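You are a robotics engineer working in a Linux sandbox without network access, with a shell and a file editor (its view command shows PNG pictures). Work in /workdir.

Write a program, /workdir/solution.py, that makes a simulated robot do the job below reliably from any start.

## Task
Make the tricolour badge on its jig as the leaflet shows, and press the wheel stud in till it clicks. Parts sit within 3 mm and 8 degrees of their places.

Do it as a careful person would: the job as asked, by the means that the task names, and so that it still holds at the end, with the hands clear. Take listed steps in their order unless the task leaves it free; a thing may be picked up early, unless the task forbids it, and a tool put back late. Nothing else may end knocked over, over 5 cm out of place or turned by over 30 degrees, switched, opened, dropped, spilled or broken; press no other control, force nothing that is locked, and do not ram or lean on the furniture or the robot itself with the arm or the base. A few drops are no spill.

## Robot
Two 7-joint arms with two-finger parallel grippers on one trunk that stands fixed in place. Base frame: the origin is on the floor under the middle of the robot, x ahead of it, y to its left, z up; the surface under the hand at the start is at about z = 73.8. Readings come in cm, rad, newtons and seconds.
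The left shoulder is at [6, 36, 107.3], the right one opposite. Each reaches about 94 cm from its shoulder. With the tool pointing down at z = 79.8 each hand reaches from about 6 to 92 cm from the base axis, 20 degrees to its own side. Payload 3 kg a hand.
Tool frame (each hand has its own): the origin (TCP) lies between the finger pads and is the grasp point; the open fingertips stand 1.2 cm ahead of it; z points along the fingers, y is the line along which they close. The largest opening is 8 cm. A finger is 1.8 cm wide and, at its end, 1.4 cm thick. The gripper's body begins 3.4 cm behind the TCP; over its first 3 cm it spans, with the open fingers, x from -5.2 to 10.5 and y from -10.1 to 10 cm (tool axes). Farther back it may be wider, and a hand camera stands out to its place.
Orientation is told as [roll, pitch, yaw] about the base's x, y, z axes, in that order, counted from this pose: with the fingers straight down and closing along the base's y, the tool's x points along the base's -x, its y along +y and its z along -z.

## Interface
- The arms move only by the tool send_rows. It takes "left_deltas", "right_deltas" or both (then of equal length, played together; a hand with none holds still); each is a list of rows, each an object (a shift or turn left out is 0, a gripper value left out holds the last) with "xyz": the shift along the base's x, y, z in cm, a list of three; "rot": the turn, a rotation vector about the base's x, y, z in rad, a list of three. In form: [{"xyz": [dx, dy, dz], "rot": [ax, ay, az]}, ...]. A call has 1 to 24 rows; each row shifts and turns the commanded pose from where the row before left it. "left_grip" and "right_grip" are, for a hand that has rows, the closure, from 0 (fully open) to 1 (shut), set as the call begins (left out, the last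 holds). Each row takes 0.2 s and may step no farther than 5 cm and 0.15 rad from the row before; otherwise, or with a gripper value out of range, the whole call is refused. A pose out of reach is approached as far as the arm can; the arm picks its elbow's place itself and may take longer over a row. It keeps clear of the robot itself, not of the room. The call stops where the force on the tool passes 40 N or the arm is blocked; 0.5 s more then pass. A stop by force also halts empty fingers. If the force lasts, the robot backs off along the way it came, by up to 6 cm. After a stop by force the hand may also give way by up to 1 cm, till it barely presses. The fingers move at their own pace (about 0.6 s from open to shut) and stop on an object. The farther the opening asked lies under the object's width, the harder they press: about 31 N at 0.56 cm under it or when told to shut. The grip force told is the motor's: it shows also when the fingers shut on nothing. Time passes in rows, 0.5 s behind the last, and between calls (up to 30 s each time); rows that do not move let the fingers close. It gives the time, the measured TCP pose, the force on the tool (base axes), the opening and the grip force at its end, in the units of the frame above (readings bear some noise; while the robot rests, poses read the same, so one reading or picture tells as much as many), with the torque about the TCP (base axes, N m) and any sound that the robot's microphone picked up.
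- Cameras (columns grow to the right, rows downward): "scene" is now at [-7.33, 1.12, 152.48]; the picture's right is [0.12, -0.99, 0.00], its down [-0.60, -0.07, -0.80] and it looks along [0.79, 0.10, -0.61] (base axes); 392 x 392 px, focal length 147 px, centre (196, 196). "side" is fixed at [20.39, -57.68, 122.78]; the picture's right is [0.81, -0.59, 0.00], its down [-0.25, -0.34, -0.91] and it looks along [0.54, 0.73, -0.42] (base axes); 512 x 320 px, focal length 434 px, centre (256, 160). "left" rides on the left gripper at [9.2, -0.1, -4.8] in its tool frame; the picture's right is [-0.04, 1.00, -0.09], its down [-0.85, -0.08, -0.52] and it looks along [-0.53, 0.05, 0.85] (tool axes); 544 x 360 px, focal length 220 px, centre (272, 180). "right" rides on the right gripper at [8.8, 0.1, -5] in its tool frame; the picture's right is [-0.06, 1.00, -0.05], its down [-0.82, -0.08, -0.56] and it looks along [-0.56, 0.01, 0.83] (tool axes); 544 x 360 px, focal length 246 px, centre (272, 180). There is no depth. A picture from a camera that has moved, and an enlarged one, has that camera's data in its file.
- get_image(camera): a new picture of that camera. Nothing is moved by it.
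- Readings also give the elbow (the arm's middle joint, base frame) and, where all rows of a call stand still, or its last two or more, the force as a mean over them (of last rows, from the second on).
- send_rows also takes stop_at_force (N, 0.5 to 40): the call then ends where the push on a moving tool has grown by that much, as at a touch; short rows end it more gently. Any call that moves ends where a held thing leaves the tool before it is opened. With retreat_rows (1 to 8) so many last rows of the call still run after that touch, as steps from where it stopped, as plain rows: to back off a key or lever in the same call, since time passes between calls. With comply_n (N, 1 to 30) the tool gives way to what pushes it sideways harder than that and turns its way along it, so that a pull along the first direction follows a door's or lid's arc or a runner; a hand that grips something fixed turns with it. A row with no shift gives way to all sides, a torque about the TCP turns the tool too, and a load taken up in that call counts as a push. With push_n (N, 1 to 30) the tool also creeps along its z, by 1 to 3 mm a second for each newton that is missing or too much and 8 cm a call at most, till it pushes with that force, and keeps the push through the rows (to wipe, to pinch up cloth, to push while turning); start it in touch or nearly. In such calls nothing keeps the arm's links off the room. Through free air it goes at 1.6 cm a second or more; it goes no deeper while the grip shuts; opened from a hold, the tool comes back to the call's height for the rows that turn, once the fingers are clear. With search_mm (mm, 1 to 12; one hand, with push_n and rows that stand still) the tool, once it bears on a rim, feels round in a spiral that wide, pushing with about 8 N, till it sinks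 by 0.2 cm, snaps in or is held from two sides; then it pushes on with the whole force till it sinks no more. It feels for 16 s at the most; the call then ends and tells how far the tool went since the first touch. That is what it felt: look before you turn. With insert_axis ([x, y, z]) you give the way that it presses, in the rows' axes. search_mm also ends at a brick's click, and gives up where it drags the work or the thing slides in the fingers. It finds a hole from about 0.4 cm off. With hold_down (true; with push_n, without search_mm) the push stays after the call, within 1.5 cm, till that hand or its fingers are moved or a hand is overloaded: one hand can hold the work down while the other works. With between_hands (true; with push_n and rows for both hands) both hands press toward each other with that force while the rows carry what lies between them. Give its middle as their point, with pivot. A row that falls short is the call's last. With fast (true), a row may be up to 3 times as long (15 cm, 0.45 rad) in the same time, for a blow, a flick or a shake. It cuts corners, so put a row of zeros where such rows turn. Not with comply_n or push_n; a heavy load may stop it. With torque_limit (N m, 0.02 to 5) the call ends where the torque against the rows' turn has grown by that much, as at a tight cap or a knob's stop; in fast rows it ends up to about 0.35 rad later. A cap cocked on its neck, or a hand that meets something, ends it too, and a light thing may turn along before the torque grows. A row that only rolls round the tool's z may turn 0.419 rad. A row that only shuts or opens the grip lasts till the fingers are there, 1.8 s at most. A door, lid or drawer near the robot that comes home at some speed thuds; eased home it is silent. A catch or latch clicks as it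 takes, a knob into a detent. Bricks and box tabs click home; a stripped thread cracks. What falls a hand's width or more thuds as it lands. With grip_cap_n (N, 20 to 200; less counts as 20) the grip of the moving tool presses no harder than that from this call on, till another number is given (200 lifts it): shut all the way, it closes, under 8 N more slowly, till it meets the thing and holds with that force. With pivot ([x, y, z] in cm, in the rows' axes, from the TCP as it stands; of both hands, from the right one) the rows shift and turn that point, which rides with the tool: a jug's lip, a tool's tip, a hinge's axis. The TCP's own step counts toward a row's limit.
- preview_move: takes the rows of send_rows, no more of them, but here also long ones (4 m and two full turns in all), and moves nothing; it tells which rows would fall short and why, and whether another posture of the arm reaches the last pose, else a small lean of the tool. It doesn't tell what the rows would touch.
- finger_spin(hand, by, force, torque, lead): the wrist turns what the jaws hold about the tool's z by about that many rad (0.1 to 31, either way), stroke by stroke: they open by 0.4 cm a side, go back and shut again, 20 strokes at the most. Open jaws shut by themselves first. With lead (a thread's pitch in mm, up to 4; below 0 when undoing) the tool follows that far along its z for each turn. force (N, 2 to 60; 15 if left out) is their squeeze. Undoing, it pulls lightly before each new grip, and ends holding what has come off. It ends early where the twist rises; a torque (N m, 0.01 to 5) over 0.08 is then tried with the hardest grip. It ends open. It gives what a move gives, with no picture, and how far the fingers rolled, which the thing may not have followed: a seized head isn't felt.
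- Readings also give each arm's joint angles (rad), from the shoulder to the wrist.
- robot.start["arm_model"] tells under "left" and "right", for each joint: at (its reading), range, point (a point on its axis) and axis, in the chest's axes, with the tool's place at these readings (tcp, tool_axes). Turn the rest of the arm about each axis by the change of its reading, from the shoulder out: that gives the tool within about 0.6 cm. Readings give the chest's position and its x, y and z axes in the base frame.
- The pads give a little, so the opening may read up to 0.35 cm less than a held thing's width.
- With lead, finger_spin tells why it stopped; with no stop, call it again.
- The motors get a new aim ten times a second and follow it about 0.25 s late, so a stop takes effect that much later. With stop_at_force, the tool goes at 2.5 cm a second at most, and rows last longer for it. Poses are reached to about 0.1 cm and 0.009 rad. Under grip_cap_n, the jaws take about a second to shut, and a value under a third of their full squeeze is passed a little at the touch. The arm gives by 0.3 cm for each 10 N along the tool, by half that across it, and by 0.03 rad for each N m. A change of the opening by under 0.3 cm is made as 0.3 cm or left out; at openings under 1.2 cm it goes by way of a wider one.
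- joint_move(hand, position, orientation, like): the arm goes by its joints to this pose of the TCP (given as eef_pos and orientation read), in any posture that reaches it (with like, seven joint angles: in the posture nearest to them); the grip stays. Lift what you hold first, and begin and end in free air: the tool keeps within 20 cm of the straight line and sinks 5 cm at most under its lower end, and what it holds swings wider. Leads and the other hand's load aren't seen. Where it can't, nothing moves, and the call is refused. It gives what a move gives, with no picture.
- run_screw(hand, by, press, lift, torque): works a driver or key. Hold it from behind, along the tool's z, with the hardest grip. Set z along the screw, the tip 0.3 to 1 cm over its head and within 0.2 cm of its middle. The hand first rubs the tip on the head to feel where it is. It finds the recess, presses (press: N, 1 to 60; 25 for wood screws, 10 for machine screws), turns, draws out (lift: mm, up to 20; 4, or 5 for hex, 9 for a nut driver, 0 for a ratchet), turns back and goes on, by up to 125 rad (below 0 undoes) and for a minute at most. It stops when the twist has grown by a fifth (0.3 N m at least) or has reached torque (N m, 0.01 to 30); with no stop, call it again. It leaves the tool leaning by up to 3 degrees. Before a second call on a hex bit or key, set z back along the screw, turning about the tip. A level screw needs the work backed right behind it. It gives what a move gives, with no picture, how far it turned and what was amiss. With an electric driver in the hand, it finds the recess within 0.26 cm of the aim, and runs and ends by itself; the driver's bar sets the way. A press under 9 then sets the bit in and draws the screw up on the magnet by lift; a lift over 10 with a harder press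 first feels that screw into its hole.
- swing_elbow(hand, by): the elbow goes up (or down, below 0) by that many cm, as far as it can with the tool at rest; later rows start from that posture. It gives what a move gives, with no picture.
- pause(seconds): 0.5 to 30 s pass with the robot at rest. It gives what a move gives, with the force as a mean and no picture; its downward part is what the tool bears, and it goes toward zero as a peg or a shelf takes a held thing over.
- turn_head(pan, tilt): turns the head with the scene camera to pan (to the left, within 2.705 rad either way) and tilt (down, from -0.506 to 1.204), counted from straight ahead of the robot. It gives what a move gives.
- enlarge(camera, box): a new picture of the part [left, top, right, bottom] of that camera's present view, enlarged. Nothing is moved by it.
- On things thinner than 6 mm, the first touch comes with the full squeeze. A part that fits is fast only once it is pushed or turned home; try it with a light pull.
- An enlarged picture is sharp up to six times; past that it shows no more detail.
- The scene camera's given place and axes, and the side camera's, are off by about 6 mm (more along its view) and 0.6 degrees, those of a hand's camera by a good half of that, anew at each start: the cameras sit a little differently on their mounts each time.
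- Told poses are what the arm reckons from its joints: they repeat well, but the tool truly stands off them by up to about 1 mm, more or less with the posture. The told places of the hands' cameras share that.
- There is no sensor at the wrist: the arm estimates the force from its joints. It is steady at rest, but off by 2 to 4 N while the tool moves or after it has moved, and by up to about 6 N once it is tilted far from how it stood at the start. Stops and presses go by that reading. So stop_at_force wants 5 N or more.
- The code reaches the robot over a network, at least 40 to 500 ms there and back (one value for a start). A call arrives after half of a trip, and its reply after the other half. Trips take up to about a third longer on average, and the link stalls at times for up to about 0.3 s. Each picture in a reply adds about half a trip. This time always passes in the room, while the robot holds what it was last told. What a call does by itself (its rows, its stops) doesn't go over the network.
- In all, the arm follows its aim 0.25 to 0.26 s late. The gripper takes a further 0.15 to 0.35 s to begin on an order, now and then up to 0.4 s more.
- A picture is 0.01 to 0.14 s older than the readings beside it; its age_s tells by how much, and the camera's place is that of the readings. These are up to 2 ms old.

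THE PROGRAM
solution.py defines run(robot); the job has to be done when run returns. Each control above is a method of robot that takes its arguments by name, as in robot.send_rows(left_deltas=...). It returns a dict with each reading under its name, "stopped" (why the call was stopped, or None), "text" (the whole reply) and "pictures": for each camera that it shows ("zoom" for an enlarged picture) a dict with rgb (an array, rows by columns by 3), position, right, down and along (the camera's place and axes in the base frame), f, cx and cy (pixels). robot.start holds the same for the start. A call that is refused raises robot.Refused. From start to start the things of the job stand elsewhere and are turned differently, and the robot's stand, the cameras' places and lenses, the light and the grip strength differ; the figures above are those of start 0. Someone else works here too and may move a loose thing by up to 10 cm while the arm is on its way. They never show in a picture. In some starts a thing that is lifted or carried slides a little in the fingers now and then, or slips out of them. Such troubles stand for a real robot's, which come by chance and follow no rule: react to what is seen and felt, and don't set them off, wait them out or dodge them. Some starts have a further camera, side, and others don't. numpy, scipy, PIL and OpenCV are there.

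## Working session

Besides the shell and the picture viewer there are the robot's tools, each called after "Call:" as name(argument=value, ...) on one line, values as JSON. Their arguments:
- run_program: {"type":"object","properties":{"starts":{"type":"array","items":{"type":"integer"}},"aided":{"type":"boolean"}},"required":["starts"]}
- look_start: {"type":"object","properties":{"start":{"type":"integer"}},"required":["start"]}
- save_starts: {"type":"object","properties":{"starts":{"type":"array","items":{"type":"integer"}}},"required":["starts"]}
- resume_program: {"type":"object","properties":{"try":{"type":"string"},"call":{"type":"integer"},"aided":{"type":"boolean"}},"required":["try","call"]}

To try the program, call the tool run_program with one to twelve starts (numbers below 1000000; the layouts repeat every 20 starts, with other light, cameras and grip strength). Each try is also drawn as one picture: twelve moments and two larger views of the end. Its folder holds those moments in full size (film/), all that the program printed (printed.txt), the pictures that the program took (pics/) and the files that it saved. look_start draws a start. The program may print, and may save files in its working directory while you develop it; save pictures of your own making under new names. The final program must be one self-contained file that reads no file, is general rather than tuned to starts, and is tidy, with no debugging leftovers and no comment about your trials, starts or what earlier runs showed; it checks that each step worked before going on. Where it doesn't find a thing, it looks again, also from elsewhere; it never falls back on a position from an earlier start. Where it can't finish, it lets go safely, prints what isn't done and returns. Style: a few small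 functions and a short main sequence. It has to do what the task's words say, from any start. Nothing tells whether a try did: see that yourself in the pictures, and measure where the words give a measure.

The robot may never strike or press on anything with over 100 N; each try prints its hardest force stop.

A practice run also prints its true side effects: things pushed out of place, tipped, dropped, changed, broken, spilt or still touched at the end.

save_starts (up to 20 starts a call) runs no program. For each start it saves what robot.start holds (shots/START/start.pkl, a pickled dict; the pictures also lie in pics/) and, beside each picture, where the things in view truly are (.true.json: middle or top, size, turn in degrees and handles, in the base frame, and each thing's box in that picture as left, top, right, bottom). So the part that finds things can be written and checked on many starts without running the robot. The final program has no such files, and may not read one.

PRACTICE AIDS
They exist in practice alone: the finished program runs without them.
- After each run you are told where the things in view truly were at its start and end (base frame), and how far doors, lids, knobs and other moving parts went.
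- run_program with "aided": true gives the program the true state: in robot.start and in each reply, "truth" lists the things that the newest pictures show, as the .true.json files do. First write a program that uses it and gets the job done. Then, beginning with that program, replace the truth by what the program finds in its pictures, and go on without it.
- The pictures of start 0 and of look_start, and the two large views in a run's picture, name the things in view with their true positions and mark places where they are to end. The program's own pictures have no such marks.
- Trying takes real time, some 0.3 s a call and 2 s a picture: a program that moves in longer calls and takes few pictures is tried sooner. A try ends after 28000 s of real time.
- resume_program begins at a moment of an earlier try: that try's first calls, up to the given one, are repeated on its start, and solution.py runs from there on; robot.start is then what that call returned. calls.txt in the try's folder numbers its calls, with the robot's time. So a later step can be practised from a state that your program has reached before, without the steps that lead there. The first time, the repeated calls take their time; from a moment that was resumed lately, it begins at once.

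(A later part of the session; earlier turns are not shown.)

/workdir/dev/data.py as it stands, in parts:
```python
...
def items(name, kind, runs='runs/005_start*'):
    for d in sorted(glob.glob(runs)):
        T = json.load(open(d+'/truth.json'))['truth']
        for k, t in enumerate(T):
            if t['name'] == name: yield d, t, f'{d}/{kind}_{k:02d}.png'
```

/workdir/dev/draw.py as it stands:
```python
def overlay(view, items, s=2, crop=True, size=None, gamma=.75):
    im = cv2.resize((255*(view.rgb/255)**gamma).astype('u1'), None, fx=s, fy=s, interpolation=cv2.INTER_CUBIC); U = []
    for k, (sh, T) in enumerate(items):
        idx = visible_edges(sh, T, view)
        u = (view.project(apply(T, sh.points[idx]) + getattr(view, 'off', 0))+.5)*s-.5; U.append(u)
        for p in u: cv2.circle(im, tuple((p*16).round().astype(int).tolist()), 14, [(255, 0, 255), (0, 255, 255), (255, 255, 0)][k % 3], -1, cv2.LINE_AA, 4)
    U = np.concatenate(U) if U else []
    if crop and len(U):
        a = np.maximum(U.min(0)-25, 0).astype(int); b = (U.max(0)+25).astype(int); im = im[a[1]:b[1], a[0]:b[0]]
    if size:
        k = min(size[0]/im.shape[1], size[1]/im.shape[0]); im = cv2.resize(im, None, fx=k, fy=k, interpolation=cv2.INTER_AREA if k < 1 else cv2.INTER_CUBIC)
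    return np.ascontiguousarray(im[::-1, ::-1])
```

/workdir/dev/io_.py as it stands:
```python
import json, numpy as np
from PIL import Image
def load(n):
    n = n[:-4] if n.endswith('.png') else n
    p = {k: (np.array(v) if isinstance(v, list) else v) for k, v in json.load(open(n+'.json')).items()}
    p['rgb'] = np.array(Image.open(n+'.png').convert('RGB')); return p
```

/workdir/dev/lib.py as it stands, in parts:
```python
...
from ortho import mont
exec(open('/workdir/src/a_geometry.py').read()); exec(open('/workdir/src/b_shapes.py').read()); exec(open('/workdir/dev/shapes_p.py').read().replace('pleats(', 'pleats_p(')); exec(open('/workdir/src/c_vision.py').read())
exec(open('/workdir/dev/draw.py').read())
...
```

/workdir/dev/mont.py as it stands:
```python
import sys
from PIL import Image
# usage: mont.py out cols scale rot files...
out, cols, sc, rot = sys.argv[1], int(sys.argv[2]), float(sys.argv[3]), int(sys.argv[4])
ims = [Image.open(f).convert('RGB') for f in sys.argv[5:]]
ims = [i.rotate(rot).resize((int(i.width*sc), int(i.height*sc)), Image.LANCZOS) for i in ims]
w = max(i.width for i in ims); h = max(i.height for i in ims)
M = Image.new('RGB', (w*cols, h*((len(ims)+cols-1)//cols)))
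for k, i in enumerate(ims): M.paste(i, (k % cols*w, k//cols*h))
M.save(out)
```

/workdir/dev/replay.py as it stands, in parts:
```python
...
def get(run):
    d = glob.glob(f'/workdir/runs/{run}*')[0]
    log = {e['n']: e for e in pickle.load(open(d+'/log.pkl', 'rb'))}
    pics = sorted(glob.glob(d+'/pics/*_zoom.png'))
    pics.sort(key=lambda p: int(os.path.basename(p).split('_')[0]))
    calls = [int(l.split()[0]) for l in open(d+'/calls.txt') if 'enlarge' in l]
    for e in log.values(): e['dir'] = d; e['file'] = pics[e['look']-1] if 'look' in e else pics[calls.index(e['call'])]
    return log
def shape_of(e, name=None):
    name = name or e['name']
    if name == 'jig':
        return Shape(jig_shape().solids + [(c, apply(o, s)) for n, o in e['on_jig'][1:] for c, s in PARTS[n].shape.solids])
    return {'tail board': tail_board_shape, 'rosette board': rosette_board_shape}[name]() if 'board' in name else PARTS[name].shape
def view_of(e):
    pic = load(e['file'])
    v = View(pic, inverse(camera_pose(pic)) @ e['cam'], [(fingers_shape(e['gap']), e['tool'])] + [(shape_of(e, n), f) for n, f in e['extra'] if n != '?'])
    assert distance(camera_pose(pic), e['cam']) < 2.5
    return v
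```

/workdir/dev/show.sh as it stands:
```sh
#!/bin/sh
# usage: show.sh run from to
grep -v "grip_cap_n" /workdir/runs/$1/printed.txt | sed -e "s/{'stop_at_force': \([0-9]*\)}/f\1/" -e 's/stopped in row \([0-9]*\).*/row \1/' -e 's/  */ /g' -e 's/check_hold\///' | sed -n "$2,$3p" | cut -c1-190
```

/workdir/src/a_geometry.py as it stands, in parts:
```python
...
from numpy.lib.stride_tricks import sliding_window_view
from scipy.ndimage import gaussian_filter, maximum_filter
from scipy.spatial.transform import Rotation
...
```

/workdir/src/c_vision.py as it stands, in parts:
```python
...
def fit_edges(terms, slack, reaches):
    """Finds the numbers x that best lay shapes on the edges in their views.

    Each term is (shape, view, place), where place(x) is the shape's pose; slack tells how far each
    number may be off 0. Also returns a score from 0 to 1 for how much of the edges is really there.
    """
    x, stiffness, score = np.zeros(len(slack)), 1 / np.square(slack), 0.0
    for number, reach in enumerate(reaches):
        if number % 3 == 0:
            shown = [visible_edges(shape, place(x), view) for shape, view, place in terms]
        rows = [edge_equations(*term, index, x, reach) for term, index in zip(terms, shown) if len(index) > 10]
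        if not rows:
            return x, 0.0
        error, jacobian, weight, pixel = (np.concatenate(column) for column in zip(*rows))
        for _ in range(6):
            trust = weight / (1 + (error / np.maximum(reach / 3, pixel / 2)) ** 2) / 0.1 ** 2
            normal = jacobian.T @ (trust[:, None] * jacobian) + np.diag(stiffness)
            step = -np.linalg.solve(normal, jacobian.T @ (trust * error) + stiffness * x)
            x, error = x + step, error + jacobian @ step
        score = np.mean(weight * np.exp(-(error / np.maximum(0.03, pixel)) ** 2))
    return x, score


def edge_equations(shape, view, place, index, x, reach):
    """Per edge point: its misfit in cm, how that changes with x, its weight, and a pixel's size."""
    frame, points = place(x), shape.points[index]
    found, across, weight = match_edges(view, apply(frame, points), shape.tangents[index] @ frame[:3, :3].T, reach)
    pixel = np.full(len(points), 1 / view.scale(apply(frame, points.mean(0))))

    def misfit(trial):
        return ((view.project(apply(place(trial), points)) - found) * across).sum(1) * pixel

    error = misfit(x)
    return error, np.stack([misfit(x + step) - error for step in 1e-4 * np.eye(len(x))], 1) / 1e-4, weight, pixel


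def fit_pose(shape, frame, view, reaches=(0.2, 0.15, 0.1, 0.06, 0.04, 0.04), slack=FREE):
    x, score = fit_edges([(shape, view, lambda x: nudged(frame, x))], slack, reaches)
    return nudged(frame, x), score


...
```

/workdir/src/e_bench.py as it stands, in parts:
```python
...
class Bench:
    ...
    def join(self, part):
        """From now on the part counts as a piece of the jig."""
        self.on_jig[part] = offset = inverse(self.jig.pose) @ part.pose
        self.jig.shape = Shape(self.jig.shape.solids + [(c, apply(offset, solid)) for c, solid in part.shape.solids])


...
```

Call:
run_program(starts=[22,24], aided=true)

```text
start 22: the program ran to its end; ended at 233 s after 176 calls; force stops 0; side effects: none; picture: runs/009_start22/film.png
truly, at the start (base frame, cm): badge back middle [83.3, 26.1, 74.4], turned -84.0 degrees; badge tail middle [67.1, 12.0, 75.3], turned 97.0 degrees; badge tail middle [67.0, 21.8, 75.3], turned -92.0 degrees; badge tail middle [67.0, 16.9, 75.3], turned -81.0 degrees; pleated fan middle [66.6, -15.8, 75.5], turned -96.0 degrees; pleated fan middle [73.4, -16.5, 75.5], turned -96.0 degrees; pleated fan middle [80.1, -17.3, 75.5], turned -136.0 degrees; large rosette middle [62.2, -29.3, 74.9], turned -127.0 degrees; small rosette middle [73.9, -26.2, 75.3], turned -96.0 degrees; wheel stud middle [62.2, -18.7, 74.5], turned -147.0 degrees; tail board middle [71.7, 16.9, 74.2], turned -90.0 degrees; rosette board middle [73.0, -21.3, 75.2], turned -96.0 degrees; badge jig middle [70.7, -0.5, 75.5], turned -96.0 degrees
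truly, at the end (base frame, cm): badge back middle [75.2, -1.0, 77.2], turned -95.0 degrees; badge tail middle [68.6, 2.8, 77.2], turned -110.0 degrees; badge tail middle [67.8, -0.2, 77.2], turned -96.0 degrees; badge tail middle [68.1, -3.3, 77.2], turned -82.0 degrees; pleated fan middle [74.8, 1.1, 77.9], turned 24.0 degrees; pleated fan middle [73.3, -16.5, 75.5], turned -96.0 degrees; pleated fan middle [74.5, -3.0, 77.9], turned 144.0 degrees; large rosette middle [62.2, -29.3, 74.9], turned -127.0 degrees; small rosette middle [73.9, -26.2, 75.3], turned -96.0 degrees; wheel stud middle [62.2, -18.7, 74.5], turned -100.0 degrees
25]
  #066 line_up/check_hold fan: [0.59] [75.98 -0.92 78.73] tilt 0.7 yaw 113.9 d [ 0.    0.03 -0.02]
  #067 check_hold/check_jig jig: [0.49 0.49] [75.96 -1.08 76.79] tilt 0.7 yaw -6.2 d [-0.01 -0.01 -0.01]
     rel [0.02 0.15 1.2 ] [-0.04  0.01  0.48]
     [146] t=198.4 right 7 rows {'stop_at_force': 8} -> [74.93  1.22 79.06] F [2.2, -0.4, 0.8] gap 2.9  
     feel error [-0.02 -0.01  0.01 -0.12 -0.08 -0.03]
  #068 insert/check_hold fan: [0.57] [75.9  -1.1  77.64] tilt 0.8 yaw 113.4 d [ 0.01 -0.02  0.01]
  #069 check_hold/check_jig jig: [0.46 0.46] [75.98 -1.12 76.84] tilt 0.6 yaw -6.4 d [ 0.02 -0.04  0.05]
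     rel [-0.03  0.    0.05] [-0.4   0.21  0.22]
     [148] t=202.3 right 1 rows {'grip_cap_n': 20, 'right_grip': 0.5625} -> [74.92  1.23 79.06] F [1.7, -0.3, 0.0] gap 3.5  
  #070 move_part/on_seat fan: [0.54 0.54] [75.87 -1.08 77.6 ] tilt 0.0 yaw 113.5 d [-0.06  0.03  0.02]
  #071 on_seat/check_jig jig: [0.47 0.46] [75.94 -1.14 76.75] tilt 0.8 yaw -6.2 d [-0.04 -0.02 -0.09]
     rel [-0.03  0.05  0.09] [-0.3 -0.7  0.1]
SEAT fan True [ 0.05  0.05 -0.  ] [ 0.  -0.   0.1]
PLAN none fan
PLAN none fan
fan: no hand can get at it; trying again
     [152] t=210.5 right 1 rows {'grip_cap_n': 20, 'right_grip': 0.48750000000000004} -> [74.92  1.19 84.04] F [1.7, 0.0, 0.2] gap 4.09  
  #072 install/find fan: [0.6] [ 71.12 -16.3   75.25] tilt 0.0 yaw -6.3 d [-0.02  0.02 -0.02]
PLAN none fan
PLAN none fan
fan: no hand can get at it; trying again
  #073 install/find fan: [0.58] [ 71.11 -16.31  75.29] tilt 0.0 yaw -6.4 d [-0.01 -0.01  0.04]
PLAN none fan
PLAN none fan
fan: no hand can get at it; trying again
  #074 install/find fan: [0.59] [ 71.11 -16.32  75.27] tilt 0.0 yaw -6.4 d [ 0.   -0.01 -0.03]
PLAN none fan
PLAN none fan
fan: no hand can get at it; trying again
  #075 install/find fan: [0.58] [ 71.1  -16.31  75.29] tilt 0.0 yaw -6.4 d [-0.01  0.01  0.03]
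PLAN none fan
PLAN none fan
fan: no hand can get at it; trying again
  #076 install/find fan: [0.57] [ 71.12 -16.32  75.27] tilt 0.0 yaw -6.4 d [ 0.02 -0.01 -0.02]
PLAN none fan
PLAN none fan
fan: no hand can get at it; trying again
  #077 install/find fan: [0.57] [ 71.12 -16.33  75.28] tilt 0.0 yaw -6.4 d [ 0.01 -0.    0.  ]
PLAN none fan
PLAN none fan
fan: no hand can get at it; trying again
  #078 install/find fan: [0.58] [ 71.13 -16.29  75.27] tilt 0.0 yaw -6.4 d [ 0.01  0.03 -0.01]
PLAN none fan
PLAN none fan
fan: no hand can get at it; trying again
Not done: the fan isn't in its place.
real 244 cpu 33

start 24: the program ran to its end; ended at 168 s after 130 calls; force stops 0; side effects: none; picture: runs/009_start24/film.png
truly, at the start (base frame, cm): badge back middle [75.9, 34.5, 76.5], turned 42.0 degrees; badge tail middle [61.9, 25.2, 76.8], turned -83.0 degrees; badge tail middle [64.3, 35.1, 76.8], turned -105.0 degrees; badge tail middle [63.0, 29.6, 76.8], turned -109.0 degrees; pleated fan middle [62.4, -8.4, 77.0], turned -74.0 degrees; pleated fan middle [68.9, -6.5, 77.0], turned -74.0 degrees; pleated fan middle [75.5, -4.7, 77.0], turned -74.0 degrees; large rosette middle [58.9, -20.2, 75.5], turned 84.0 degrees; small rosette middle [70.1, -17.7, 76.4], turned -23.0 degrees; wheel stud middle [80.3, -19.6, 76.0], turned 162.0 degrees; tail board middle [67.3, 29.3, 75.7], turned -100.0 degrees; rosette board middle [70.4, -11.1, 76.7], turned -74.0 degrees; badge jig middle [67.3, 8.7, 77.0], turned -83.0 degrees; flag middle [73.1, 62.9, 76.7], its own corners [[70.8, 55.1, 75.3], [67.1, 64.6, 74.9], [67.2, 71.1, 74.9], [82.9, 60.1, 75.0]], 36% lying open
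truly, at the end (base frame, cm): badge back middle [71.8, 9.2, 78.7], turned -81.0 degrees; badge tail middle [61.9, 25.2, 76.8], turned -83.0 degrees; badge tail middle [64.3, 8.2, 78.7], turned -84.0 degrees; badge tail middle [65.4, 5.3, 78.7], turned -70.0 degrees; pleated fan middle [62.4, -8.4, 77.0], turned -74.0 degrees; pleated fan middle [68.9, -6.5, 77.0], turned -74.0 degrees; pleated fan middle [75.5, -4.7, 77.0], turned -74.0 degrees; large rosette middle [58.9, -20.2, 75.5], turned 84.0 degrees; small rosette middle [70.1, -17.7, 76.4], turned -23.0 degrees; wheel stud middle [80.3, -19.6, 76.0], turned 162.0 degrees; tail board middle [67.3, 29.3, 75.7], turned -100.0 degrees; white t-shirt middle [76.7, -46.3, 78.7], its own corners (two of the hem, then the upper outer ends) [[76.3, -40.1, 75.4], [77.1, -46.4, 75.4], [67.6, -50.8, 75.3], [84.2, -41.0, 75.3]], the middle of its top edge [76.9, -55.4, 75.6], 19% lying open
w -82.2 d [-0.82 -6.55  4.54]
PLAN [99] white tail left cost 0.39 grip [-5.7   0.    1.23] w 2.0 c 0.00 pick [27.92 12.66 76.38  0.13 -0.06 -1.44] place [63.46  8.18 80.38 -0.02  0.09  0.14] real 125
     [101] t=134.3 left 1 rows {'grip_cap_n': 20, 'left_grip': 0.625} -> [27.83 12.63 81.36] F [-0.1, 0.6, -1.0] gap 3.0  
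  #043 move_part/pick white tail: [0.29 0.38] NONE [28.18  6.8  76.9 ] tilt 0.7 yaw -86.2 d [-0.57 -0.42  2.46]
white tail: it isn't where it was; trying again
     [103] t=135.9 left 1 rows {'grip_cap_n': 20, 'left_grip': 0.55} -> [27.83 12.63 81.36] F [-0.1, 0.6, -1.0] gap 3.6  
  #044 install/find white tail: [0.33 0.5 ] [28.1  15.16 72.47] tilt 5.9 yaw 90.9 d [-0.65  7.94 -1.97]
PLAN none white tail
PLAN none white tail
white tail: no hand can get at it; trying again
  #045 install/find white tail: [0.49 0.5 ] [27.44  8.14 74.62] tilt 5.6 yaw -88.6 d [-0.66 -7.02  2.15]
PLAN none white tail
PLAN none white tail
white tail: no hand can get at it; trying again
  #046 install/find white tail: [0.43 0.44] NONE [26.3   9.89 76.39] tilt 6.3 yaw -87.0 d [-1.15  1.75  1.77]
  #047 find/spot white tail: [0.18 0.9 ] [68.85  8.9  78.76] tilt 0.0 yaw 8.1 d [8.64 1.86 2.09]
PLAN [117] white tail left cost 1.10 grip [-4.6   0.    1.23] w 2.0 c 1.10 pick [64.29  8.25 79.99  0.   -0.    0.14] place [64.55  8.33 80.28 -0.02  0.09  0.14] real 143
     [119] t=154.2 left 1 rows {'grip_cap_n': 20, 'left_grip': 0.625} -> [64.36  8.24 84.94] F [0.8, 0.1, -0.9] gap 3.0  
  #048 move_part/pick white tail: [0.91] [68.93  8.95 78.65] tilt 0.0 yaw 8.1 d [ 0.08  0.06 -0.11]
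PLAN [121] white tail left cost 2.50 grip [-5.7   0.    1.23] w 2.0 c 0.00 pick [63.28  8.15 79.88  0.   -0.    0.14] place [63.46  8.18 80.38 -0.02  0.09  0.14] real 146
     [123] t=156.2 left 1 rows {'grip_cap_n': 20, 'left_grip': 0.625} -> [63.18  8.12 84.91] F [1.6, 2.3, -1.3] gap 3.0  
  #049 move_part/pick white tail: [0.89] [68.91  8.96 78.64] tilt 0.0 yaw 8.1 d [-0.02  0.   -0.01]
     [126] t=159.8 left 8 rows {'stop_at_force': 8} -> [63.26  8.14 80.08] F [2.4, -0.8, 3.9] gap 3.01  
     feel error [-0.   -0.02  0.21 -0.38 -0.16 -0.17]
     [127] t=161.4 left 1 rows {'grip_cap_n': 20, 'left_grip': 1.0} -> [63.29  8.23 80.11] F [-0.1, 1.9, 5.3] gap 0.0  
white tail: the fingers didn't get it; trying again
     [128] t=163.0 left 1 rows {'grip_cap_n': 20, 'left_grip': 0.925} -> [63.27  8.24 80.12] F [0.7, 1.1, 0.5] gap 0.6  
Not done: the white tail isn't in its place.
real 166 cpu 20
```

```bash
cd /workdir && dev/show.sh 009_start22 18 145 | grep -v "feel error" | grep -v "line_up" | awk '/check_jig/{match($0,/\[[^]]*\]/); j=substr($0,RSTART,RLENGTH); next} /rel /{print $0, "jig", j; next} {print}'
```

```text
 #015 survey/spot white tail: [0.8] [71.74 21.69 75.15] tilt 0.0 yaw -1.6 d [ 0.28 -0.06 0.02]
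 #016 survey/spot orange tail: [0.18 0.74] [62.97 10.91 73.51] tilt 5.8 yaw -170.7 d [-8.82 -2.31 -1.62]
PLAN [31] back left cost 0.90 grip [-0.31 0. 1.21] w 5.36 c 0.85 pick [83.56 26.27 75.35 -0.05 -0.26 0.12] place [75.51 -0.92 78.07 -0.03 -0.26 -0.1 ] real 36
 #017 move_part/pick back: [0.68] [83.98 26.15 74.12] tilt 4.6 yaw 6.5 d [ 0.1 -0.06 -0.02]
 [36] t=42.1 left 8 rows f8 -> [83.68 26.21 75.35] F [1.3, 0.3, 0.7] gap 6.4 
 #018 insert/check_hold back: [0.66] [75.81 -0.95 79.35] tilt 0.4 yaw -5.5 d [-0. -0. -0.05]
 rel [-0.03 0.12 2.53] [-0.48 -0.06 0.3 ] jig [0.74]
 rel [-0.04 -0.01 1.19] [ 0.14 -0.26 -0.15] jig [0.65]
 [44] t=53.2 left 6 rows f8 -> [75.55 -0.99 78.24] F [0.2, 1.6, -0.7] gap 5.35 
 #022 insert/check_hold back: [0.64] [75.86 -1.04 76.99] tilt 0.4 yaw -6.1 d [ 0.03 -0.02 -0.04]
 rel [0.03 0.04 0.12] [-0.25 0.17 0.09] jig [0.6]
 #024 move_part/on_seat back: [0.67] [75.87 -1.06 76.86] tilt 0.0 yaw -6.1 d [ 0.03 0.02 -0.01]
 rel [0.04 0.01 0.05] [-0.06 -0.17 -0.41] jig [0.86]
SEAT back True [0.04 0. 0. ] [-0. 0. -0.41]
PLAN [50] green tail left cost 0.00 grip [-5.7 0. 1.23] w 2.0 c 0.00 pick [65.99 16.75 76.5 0. -0. 0.15] place [67.26 -3.46 78.85 -0.01 0.09 0.15] real 58
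 #026 move_part/pick green tail: [0.78] [71.65 17.57 75.22] tilt 0.0 yaw 8.8 d [ 0.03 -0.05 -0.05]
 [55] t=66.1 left 8 rows f8 -> [66.02 16.64 76.51] F [-0.3, -0.4, 0.4] gap 3.14 
 #027 insert/check_hold green tail: [0.74] [72.71 -2.7 79.52] tilt 4.8 yaw 8.8 d [ 0. -0.03 -0.09]
 rel [ 0.02 -0.11 2.48] [-0.59 4.56 0.23] jig [0.63]
 rel [-0.01 0.04 1.13] [-0.55 5.14 0.23] jig [0.6]
 [63] t=76.7 left 8 rows f8 -> [67.22 -3.41 78.95] F [-0.3, -0.5, 0.0] gap 1.91 
 #031 insert/check_hold green tail: [0.77] [72.77 -2.55 77.14] tilt 4.5 yaw 8.8 d [0.03 0.02 0.03]
 rel [0.02 0.01 0.07] [-0.65 4.31 0.1 ] jig [0.65]
 #033 move_part/on_seat green tail: [0.83] [72.85 -2.54 77.04] tilt 0.0 yaw 8.8 d [ 0.1 0.02 -0.03]
 rel [ 0.14 0.04 -0.06] [ 0.15 -0.16 0.13] jig [0.62]
SEAT green tail True [0.04 0.01 0. ] [0. 0. 0.13]
PLAN [69] white tail left cost 0.02 grip [-5.7 0. 1.23] w 2.0 c 0.00 pick [66.04 21.85 76.38 0. -0. -0.03] place [66.88 -0.09 78.91 0.01 0.09 -0.1 ] real 83
 #035 move_part/pick white tail: [0.8] [71.67 21.63 75.16] tilt 0.0 yaw -1.6 d [-0.06 -0.06 0.01]
 [74] t=88.2 left 8 rows f8 -> [66.03 21.91 76.39] F [-0.3, -0.7, 0.2] gap 3.0 
 #036 insert/check_hold white tail: [0.88] [72.33 -0.5 79.62] tilt 4.9 yaw -5.2 d [-0.03 0.1 -0.02]
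 rel [-0.12 0.12 2.59] [0.32 4.82 0.09] jig [0.64]
 rel [0.05 0. 1.25] [ 0.32 5.27 -0.42] jig [0.64]
 [82] t=98.9 left 7 rows f8 -> [66.96 -0.1 78.83] F [-1.9, -1.0, 1.1] gap 1.91 
 #040 insert/check_hold white tail: [0.88] [72.43 -0.6 77.14] tilt 5.1 yaw -5.2 d [-0. -0. 0.02]
 rel [-0.02 0.04 0.09] [0.11 4.99 0.1 ] jig [0.62]
 #042 move_part/on_seat white tail: [0.88] [72.45 -0.57 77.14] tilt 0.0 yaw -5.2 d [0. 0.07 0.09]
 rel [-0. 0.05 0.09] [-0.21 -0.02 0.11] jig [0.62]
SEAT white tail True [ 0.05 0.05 -0. ] [ 0. -0. 0.11]
PLAN [89] orange tail right cost 1.73 grip [-5.7 0. 1.23] w 2.0 c 0.00 pick [68.44 11.82 75.3 0. -0.1 0.16] place [67.88 3.05 78.86 0.03 0.08 2.8 ] real 111
 #044 move_part/pick orange tail: [0.71] [62.44 11.38 75.11] tilt 1.0 yaw -172.9 d [-0.53 0.47 1.6 ]
 preview left hand would fall short: row 6, 7, 8 (row 6: joint 7 at its end (1 is at the shoulder); short by 2.6 cm and 0.628 rad; another posture of the arm reaches the last pose)
PLAN [95] orange tail right cost 1.50 grip [-5.7 0. 1.23] w 2.0 c 0.00 pick [68.07 12.1 76.43 -0.01 -0.02 0.12] place [67.88 3.05 78.86 0.03 0.08 2.8 ] real 119
 #045 move_part/pick orange tail: [0.77] [62.42 11.37 75.27] tilt 0.0 yaw -172.8 d [-0.02 -0.01 0.15]
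 [100] t=128.2 right 8 rows f8 -> [68.07 12.04 76.43] F [-0.3, -1.0, 2.6] gap 2.9 
 #046 insert/check_hold orange tail: [0.71] [73.12 1.14 79.6 ] tilt 5.5 yaw -20.0 d [ 0.05 0.01 -0.08]
 rel [-0.07 -0.01 2.52] [ 2.59 4.42 -0.21] jig [0.57]
 rel [-0.06 0.05 1.28] [1.35 4.53 0.12] jig [0.56]
 [108] t=140.6 right 6 rows f8 -> [67.9 3.04 78.96] F [1.1, -0.5, 0.3] gap 1.91 
 #050 insert/check_hold orange tail: [0.69] [73.14 1.12 77.14] tilt 5.9 yaw -19.7 d [-0.02 -0.04 -0.01]
 rel [-0.04 -0.01 0.08] [1.63 5.19 0.08] jig [0.52 0.52]
 #052 move_part/on_seat orange tail: [0.79] [73.16 1.15 77.21] tilt 0.0 yaw -19.6 d [-0.02 0.02 0.14]
 rel [-0.03 -0. 0.11] [-0.47 -0.23 0.13] jig [0.63]
SEAT orange tail True [-0.05 -0.01 -0. ] [ 0. -0. 0.13]
PLAN [114] fan right cost 1.25 grip [2.46 0. 1.32] w 2.96 c 0.24 pick [ 80.21 -17.43 76.67 -0. -0. 0.76] place [74.45 -3.05 78.93 0.01 0. -0.63] real 150
 #054 move_part/pick fan: [0.72] [ 78.45 -15.62 75.22] tilt 0.0 yaw -46.6 d [-0.07 0.03 -0.13]
 [119] t=155.4 right 8 rows f8 -> [ 80.23 -17.35 76.57] F [0.2, 0.6, 2.1] gap 3.89 
 #055 insert/check_hold fan: [0.62] [75.82 -1.07 80.08] tilt 0.1 yaw -126.4 d [ 0.01 0. -0.01]
 rel [-0.15 -0.11 2.52] [ 0.29 -0.19 0.04] jig [0.55]
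 rel [ 0.05 -0.03 1.27] [ 0.51 0.13 -0.22] jig [0.55 0.55]
 [127] t=168.6 right 7 rows f8 -> [74.54 -3.06 78.98] F [0.2, 0.2, 0.2] gap 2.9 
 #059 insert/check_hold fan: [0.57] [75.96 -0.97 77.61] tilt 0.4 yaw -126.1 d [ 0.01 0.03 -0.04]
 rel [ 0.04 -0.02 0.02] [-0.09 -0.06 0.2 ] jig [0.57]
 #061 move_part/on_seat fan: [0.61] [75.98 -1. 77.65] tilt 0.0 yaw -126.1 d [ 0.05 -0.05 0.06]
 rel [ 0.02 -0. 0.08] [ 0.24 -0.21 0.29] jig [0.56]
SEAT fan True [-0.01 0.05 0. ] [0. 0. 0.29]
PLAN [133] fan right cost 1.94 grip [2.46 0. 1.32] w 2.96 c 0.24 pick [ 66.84 -15.83 76.54 -0. -0. 1.46] place [74.98 1.26 78.96 -0. 0. 3.55] real 177
 #063 move_part/pick fan: [0.71] [ 64.27 -15.54 75.22] tilt 0.0 yaw -6.4 d [-0.12 0.02 -0.01]
 [138] t=181.8 right 8 rows f8 -> [ 66.66 -15.89 76.61] F [0.9, -0.5, 1.7] gap 3.99 
 #064 insert/check_hold fan: [0.6] [76.05 -1.16 80.16] tilt 0.5 yaw 114.7 d [ 0.15 -0.05 0. ]
 rel [ 0.06 -0.11 2.6 ] [-0.5 -0.48 1.25] jig [0.49 0.49]
 rel [0.02 0.15 1.2 ] [-0.04 0.01 0.48] jig [0.49 0.49]
 [146] t=198.4 right 7 rows f8 -> [74.93 1.22 79.06] F [2.2, -0.4, 0.8] gap 2.9 
 #068 insert/check_hold fan: [0.57] [75.9 -1.1 77.64] tilt 0.8 yaw 113.4 d [ 0.01 -0.02 0.01]
 rel [-0.03 0. 0.05] [-0.4 0.21 0.22] jig [0.46 0.46]
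 #070 move_part/on_seat fan: [0.54 0.54] [75.87 -1.08 77.6 ] tilt 0.0 yaw 113.5 d [-0.06 0.03 0.02]
 rel [-0.03 0.05 0.09] [-0.3 -0.7 0.1] jig [0.47 0.46]
SEAT fan True [ 0.05 0.05 -0. ] [ 0. -0. 0.1]
PLAN none fan
PLAN none fan
fan: no hand can get at it; trying again
 #072 install/find fan: [0.6] [ 71.12 -16.3 75.25] tilt 0.0 yaw -6.3 d [-0.02 0.02 -0.02]
PLAN none fan
PLAN none fan
fan: no hand can get at it; trying again
 #073 install/find fan: [0.58] [ 71.11 -16.31 75.29] tilt 0.0 yaw -6.4 d [-0.01 -0.01 0.04]
PLAN none fan
```

```bash
cd /workdir && dev/show.sh 009_start24 1 85 | grep -v "feel error" | grep -v "line_up" | awk '/check_jig/{match($0,/\[[^]]*\]/); j=substr($0,RSTART,RLENGTH); next} /rel /{print $0, "jig", j; next} {print}'
```

```text
calibrated left 0.48 [-0.1 0.25 0.52]
calibrated right 0.52 [ 0.26 0.05 -0.01]
 #001 find/spot jig: [0.3 0.64] [72.45 9.38 78.16] tilt 0.1 yaw 7.6 d [ 1.43 -0.71 1.04]
leaflet ['[84.27 4.33 74.71] tilt 0.0 yaw 10.0']
 #002 survey/spot tail board: [0.34 0.35] NONE [ 71.03 -12.88 74.73] tilt 0.0 yaw -164.0 d [0.03 0.12 0.02]
 #003 survey/spot rosette board: [0.6] [ 70.47 -10.96 74.76] tilt 0.1 yaw 16.1 d [0.47 0.04 0.4 ]
 #004 survey/spot fan: [0.65] [66.58 -7.06 76.76] tilt 0.0 yaw 16.0 d [-0.13 0.05 0.4 ]
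 #005 survey/spot fan: [0.65] [60.06 -8.95 76.75] tilt 0.0 yaw 16.1 d [-0.16 -0.09 0.39]
 #006 survey/spot fan: [0.65] [73.12 -5.18 76.76] tilt 0.0 yaw 16.1 d [-0.1 -0.07 0.4 ]
 #007 survey/spot large rosette: [0.35 0.67] [ 58.87 -20.05 75.46] tilt 0.0 yaw 6.4 d [ 0.62 -0.3 -1.17]
 #008 survey/spot small rosette: [0.67] [ 70.16 -17.62 76.28] tilt 0.0 yaw -5.0 d [ 0.16 -0.12 -0.36]
 #009 survey/spot wheel stud: [0.29 0.67] [ 80.11 -20.38 76.03] tilt 89.7v yaw -9.8 d [ 1.06 -0.35 -0.68]
 #010 survey/spot tail board: [0.27 0.56] [67.34 29.19 74.63] tilt 0.0 yaw -9.5 d [ 0.09 0.19 -0.08]
 #011 survey/spot back: [0.4 0.6] [75.41 34.97 76.21] tilt 6.4 yaw 131.8 d [ 0.22 -0.33 -0.18]
 #012 survey/spot green tail: [0.75] [67.38 27.95 76.68] tilt 0.0 yaw -18.7 d [ 0.09 -0.33 0.12]
 #013 survey/spot white tail: [0.75] [68.79 33.78 76.58] tilt 0.0 yaw -14.9 d [ 0. -0. 0.01]
 #014 survey/spot orange tail: [0.13 0.76] [66.61 25.66 76.46] tilt 0.0 yaw 7.9 d [ 9.56 0.66 -0.1 ]
PLAN [29] back left cost 1.19 grip [0. 0. 1.25] w 5.36 c 0.70 pick [75.5 34.87 77.45 0.08 0.08 2.09] place [72.35 9.37 79.54 -0. 0. -0.08] real 36
 #015 move_part/pick back: [0.64] [75.45 35.08 76.19] tilt 6.7 yaw 132.0 d [ 0.04 0.11 -0.03]
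PLAN [33] back left cost 2.18 grip [0.31 0. 1.46] w 5.36 c 1.35 pick [75.35 35.19 77.67 -0.11 -0.1 2.3 ] place [72.66 9.41 79.75 -0.04 0.26 0.13] real 40
 #016 move_part/pick back: [0.65] [75.43 35.05 76.18] tilt 6.7 yaw 132.0 d [-0.02 -0.03 -0. ]
 [38] t=48.9 left 8 rows f8 -> [75.39 35.19 77.66] F [0.7, 2.7, 1.3] gap 6.31 
 #017 insert/check_hold back: [0.58] [72.44 9.21 80.83] tilt 0.5 yaw 7.8 d [ 0.03 -0.08 -0. ]
 rel [ 0.06 -0.11 2.51] [-0.37 -0.4 -0.03] jig [0.76]
 rel [0.04 0. 1.2 ] [ 0.22 0.17 -0.46] jig [0.78]
 [46] t=61.5 left 7 rows f8 -> [72.63 9.44 79.88] F [2.0, 0.8, 1.5] gap 5.3 
 #021 insert/check_hold back: [0.54 0.54] [72.39 9.34 78.42] tilt 1.1 yaw 7.8 d [-0. -0.04 0.03]
 rel [0.02 0.01 0.11] [-0.05 -1.37 0.03] jig [0.77]
 #023 move_part/on_seat back: [0.55 0.55] [72.37 9.29 78.35] tilt 0.0 yaw 7.8 d [ 0. -0.03 0.04]
 rel [0.04 0.03 0.03] [ 0.24 -0.28 -0.03] jig [0.74]
SEAT back True [0.04 0.03 0. ] [-0. -0. -0.03]
PLAN [52] green tail left cost 0.66 grip [-5.7 0. 1.23] w 2.0 c 0.00 pick [61.98 29.78 77.91 -0. -0. -0.33] place [64.58 4.94 80.4 -0.04 0.09 0.39] real 65
 #025 move_part/pick green tail: [0.72] [67.37 28. 76.62] tilt 0.0 yaw -18.7 d [-0.01 0.05 -0.06]
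 [57] t=76.2 left 8 rows f8 -> [61.97 29.91 77.83] F [0.9, 0.2, 1.4] gap 3.1 
 #026 insert/check_hold green tail: [0.76] [69.66 7.09 80.73] tilt 7.5 yaw 22.5 d [-0.07 0.03 -0.4 ]
 rel [-0.07 -0.09 2.22] [-2.78 6.46 0.42] jig [0.61]
 rel [0.04 0.05 1.24] [-1.83 4.71 -0.05] jig [0.58]
 [65] t=87.5 left 7 rows f8 -> [64.57 5.12 80.61] F [-0.5, 0.3, 2.8] gap 1.91 
 #030 insert/check_hold green tail: [0.73] [69.8 7.21 78.92] tilt 3.3 yaw 22.1 d [0. 0.03 0.19]
 rel [ 0.09 -0.01 0.38] [-0.94 2.9 -0.03] jig [0.63]
 rel [-0.12 0.02 1.06] [-2.21 4.62 0.16] jig [0.58]
 [70] t=92.4 left 7 rows f8 -> [64.4 5.03 80.54] F [0.4, -0.2, 1.7] gap 1.91 
 #034 insert/check_hold green tail: [0.74] [69.59 7.11 78.67] tilt 5.1 yaw 22.1 d [-0.02 0.02 0.01]
 rel [-0.13 -0.02 0.12] [-1.72 4.63 0.2 ] jig [0.57]
 #036 move_part/on_seat green tail: [0.84] [69.62 7.09 78.59] tilt 0.0 yaw 22.0 d [-0.09 -0.05 0.04]
 rel [-0.1 -0.02 0.02] [ 0.4 -0.23 0.02] jig [0.59]
SEAT green tail True [-0.03 0. -0. ] [0. 0. 0.02]
PLAN [76] white tail left cost 0.10 grip [-5.7 0. 1.23] w 2.0 c 0.00 pick [63.29 35.24 77.81 0. 0. -0.26] place [63.46 8.18 80.38 -0.02 0.09 0.14] real 98
 #038 move_part/pick white tail: [0.85] [68.78 33.8 76.7 ] tilt 0.0 yaw -15.0 d [-0.01 0.02 0.12]
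 [81] t=105.1 left 8 rows f8 -> [63.31 35.26 77.85] F [0.2, -1.1, -0.6] gap 3.01 
 [84] t=111.9 left 14 rows {} -> [63.53 8.2 82.7 ] F [0.8, 1.8, -0.2] gap 1.23 STOP row 14
white tail: row 14
 [86] t=117.7 left 11 rows f8 -> [46.29 0.09 76.13] F [-0.2, 0.7, -0.2] gap 0.0 
 #039 install/find white tail: [0.02 0.02] NONE [53.15 2.01 77.64] tilt 1.5 yaw -17.9 d [1.2 1.92 2.67]
 #040 find/spot white tail: [0.43 0.53] [28.89 4.8 73.83] tilt 0.0 yaw -86.2 d [-0.36 1. -2.85]
PLAN none white tail
PLAN none white tail
white tail: no hand can get at it; trying again
 #041 install/find white tail: [0.33 0.51] [29.58 13.77 69.9 ] tilt 8.4 yaw 89.9 d [ 0.69 8.97 -3.92]
PLAN none white tail
PLAN none white tail
white tail: no hand can get at it; trying again
 #042 install/find white tail: [0.38 0.51] [28.76 7.22 74.44] tilt 8.3 yaw -82.2 d [-0.82 -6.55 4.54]
PLAN [99] white tail left cost 0.39 grip [-5.7 0. 1.23] w 2.0 c 0.00 pick [27.92 12.66 76.38 0.13 -0.06 -1.44] place [63.46 8.18 80.38 -0.02 0.09 0.14] real 125
 #043 move_part/pick white tail: [0.29 0.38] NONE [28.18 6.8 76.9 ] tilt 0.7 yaw -86.2 d [-0.57 -0.42 2.46]
```

```bash
cd /workdir && R=runs/009_start22; python dev/mont.py /tmp/m.png 2 1 0 $R/o069.jpg $R/o071.jpg $R/o016.jpg runs/009_start24/o040.jpg
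```

```text
(no output)
```

View /tmp/m.png

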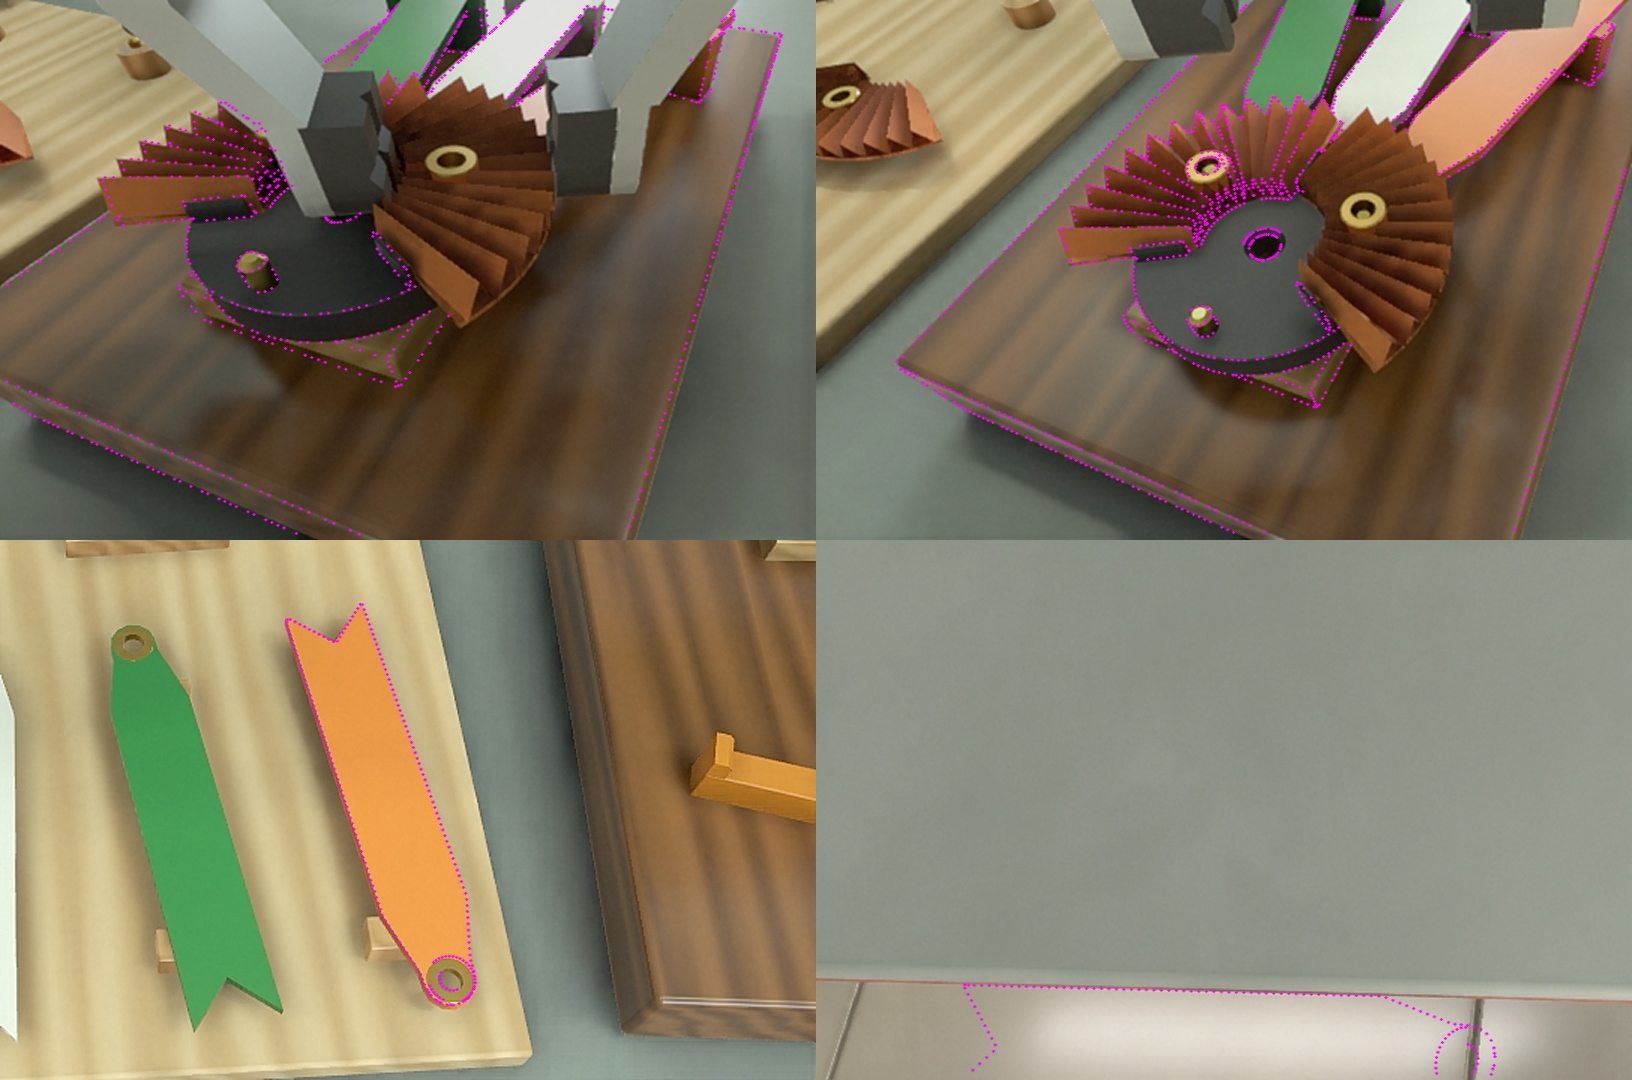

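```bash
cd /workdir && python - <<'E'
s=open('src/c_vision.py').read()
s=s.replace("error, jacobian, weight, pixel = (np","error, jacobian, weight, pixel, across = (np")
s=s.replace('''        score = np.mean(weight * np.exp(-(error / np.maximum(0.03, pixel)) ** 2))
    return x, score
''','''    support = weight * np.exp(-(error / np.maximum(0.03, pixel)) ** 2)
    return x, eigvalsh(across.T * support @ across, across.T @ across + np.eye(2))[0]
''')
s=s.replace("x, stiffness, score = np.zeros(len(slack)), 1 / np.square(slack), 0.0","x, stiffness = np.zeros(len(slack)), 1 / np.square(slack)")
s=s.replace("/ 1e-4, weight, pixel\n","/ 1e-4, weight, pixel, across\n").replace("its weight, and a pixel's size","its weight, a pixel's size, and its normal")
s=s.replace("Also returns a score from 0 to 1 for how much of the edges is really there.","Also returns a score: the share of the edges that is really there, in the\n    direction where it is least.")
open('src/c_vision.py','w').write(s)
s=open('src/a_geometry.py').read()
s=s.replace("from scipy.ndimage import gaussian_filter, maximum_filter","from scipy.linalg import eigvalsh\nfrom scipy.ndimage import gaussian_filter")
open('src/a_geometry.py','w').write(s)
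E
cat > dev/t2.py <<'E'
exec(open('/workdir/dev/replay.py').read())
from collections import defaultdict
R = defaultdict(list)
for run in sys.argv[1:]:
    for n, e in get(run).items():
        v = view_of(e)
        T, s = fit_pose(shape_of(e), e['T'], v)
        R[e['name']].append((round(float(s), 2), round(float(max(e['scores'])), 2), run[-2:], n))
for k, r in R.items(): print(k, len(r), 'median', np.median([a[0] for a in r]), ' '.join(f"{a}/{b}({c}#{d})" for a, b, c, d in sorted(r)[:16]))
E
python dev/t2.py 009_start22 009_start24 008_start21
```

```text
jig 57 median 0.57 0.36/0.46(22#69) 0.4/0.45(21#57) 0.42/0.47(22#71) 0.43/0.45(21#59) 0.44/0.47(21#61) 0.44/0.49(22#65) 0.45/0.49(22#67) 0.45/0.5(21#46) 0.46/0.49(21#50) 0.46/0.5(21#63) 0.46/0.51(21#52) 0.47/0.5(21#48) 0.51/0.52(21#41) 0.51/0.57(22#47) 0.51/0.57(22#60) 0.52/0.52(22#51)
tail board 6 median 0.375 0.26/0.28(22#2) 0.29/0.33(21#2) 0.32/0.35(24#2) 0.43/0.52(21#12) 0.52/0.56(24#10) 0.56/0.59(22#12)
rosette board 3 median 0.51 0.51/0.53(21#3) 0.51/0.53(22#3) 0.57/0.6(24#3)
white tail 29 median 0.65 0.01/0.02(24#39) 0.08/0.37(22#4) 0.11/0.38(24#43) 0.12/0.5(24#44) 0.13/0.51(24#41) 0.15/0.53(24#40) 0.17/0.5(24#45) 0.17/0.51(24#42) 0.21/0.37(22#5) 0.21/0.44(24#46) 0.25/0.38(21#4) 0.53/0.71(21#15) 0.62/0.8(22#15) 0.65/0.71(21#45) 0.65/0.75(24#13) 0.65/0.8(22#35)
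fan 26 median 0.555 0.49/0.55(21#7) 0.5/0.57(22#76) 0.5/0.57(22#77) 0.51/0.57(21#8) 0.51/0.58(21#6) 0.51/0.58(22#73) 0.51/0.58(22#75) 0.51/0.58(22#78) 0.52/0.54(22#70) 0.52/0.59(22#74) 0.53/0.6(22#72) 0.54/0.57(22#59) 0.55/0.61(22#7) 0.56/0.57(22#68) 0.57/0.59(22#66) 0.57/0.6(22#64)
large rosette 3 median 0.58 0.53/0.56(21#9) 0.58/0.6(22#9) 0.64/0.67(24#7)
small rosette 3 median 0.61 0.57/0.59(21#10) 0.61/0.65(22#10) 0.65/0.67(24#8)
wheel stud 3 median 0.62 0.59/0.66(21#11) 0.62/0.67(24#9) 0.68/0.71(22#11)
back 22 median 0.58 0.51/0.54(24#21) 0.51/0.57(24#19) 0.52/0.55(24#23) 0.54/0.58(21#13) 0.54/0.59(21#22) 0.54/0.59(21#30) 0.55/0.58(24#17) 0.56/0.6(24#11) 0.57/0.61(21#20) 0.58/0.6(21#18) 0.58/0.62(21#28) 0.58/0.63(21#24) 0.58/0.64(22#22) 0.59/0.64(21#26) 0.59/0.65(22#13) 0.59/0.66(22#18)
green tail 23 median 0.71 0.58/0.72(24#25) 0.63/0.65(21#38) 0.64/0.67(21#36) 0.64/0.69(21#40) 0.64/0.75(24#12) 0.67/0.77(21#32) 0.69/0.77(21#14) 0.7/0.72(21#35) 0.7/0.73(24#28) 0.7/0.79(21#34) 0.71/0.73(24#30) 0.71/0.74(22#27) 0.71/0.74(22#29) 0.72/0.74(21#33) 0.72/0.74(24#34) 0.72/0.75(24#32)
orange tail 26 median 0.675 0.15/0.3(21#5) 0.56/0.76(24#14) 0.58/0.79(22#52) 0.61/0.74(22#16) 0.61/0.76(21#62) 0.64/0.69(22#50) 0.64/0.73(21#71) 0.66/0.71(22#44) 0.66/0.73(21#60) 0.66/0.76(21#16) 0.66/0.77(21#65) 0.66/0.78(21#73) 0.67/0.71(22#46) 0.68/0.76(21#67) 0.69/0.72(21#72) 0.69/0.73(21#56)
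```

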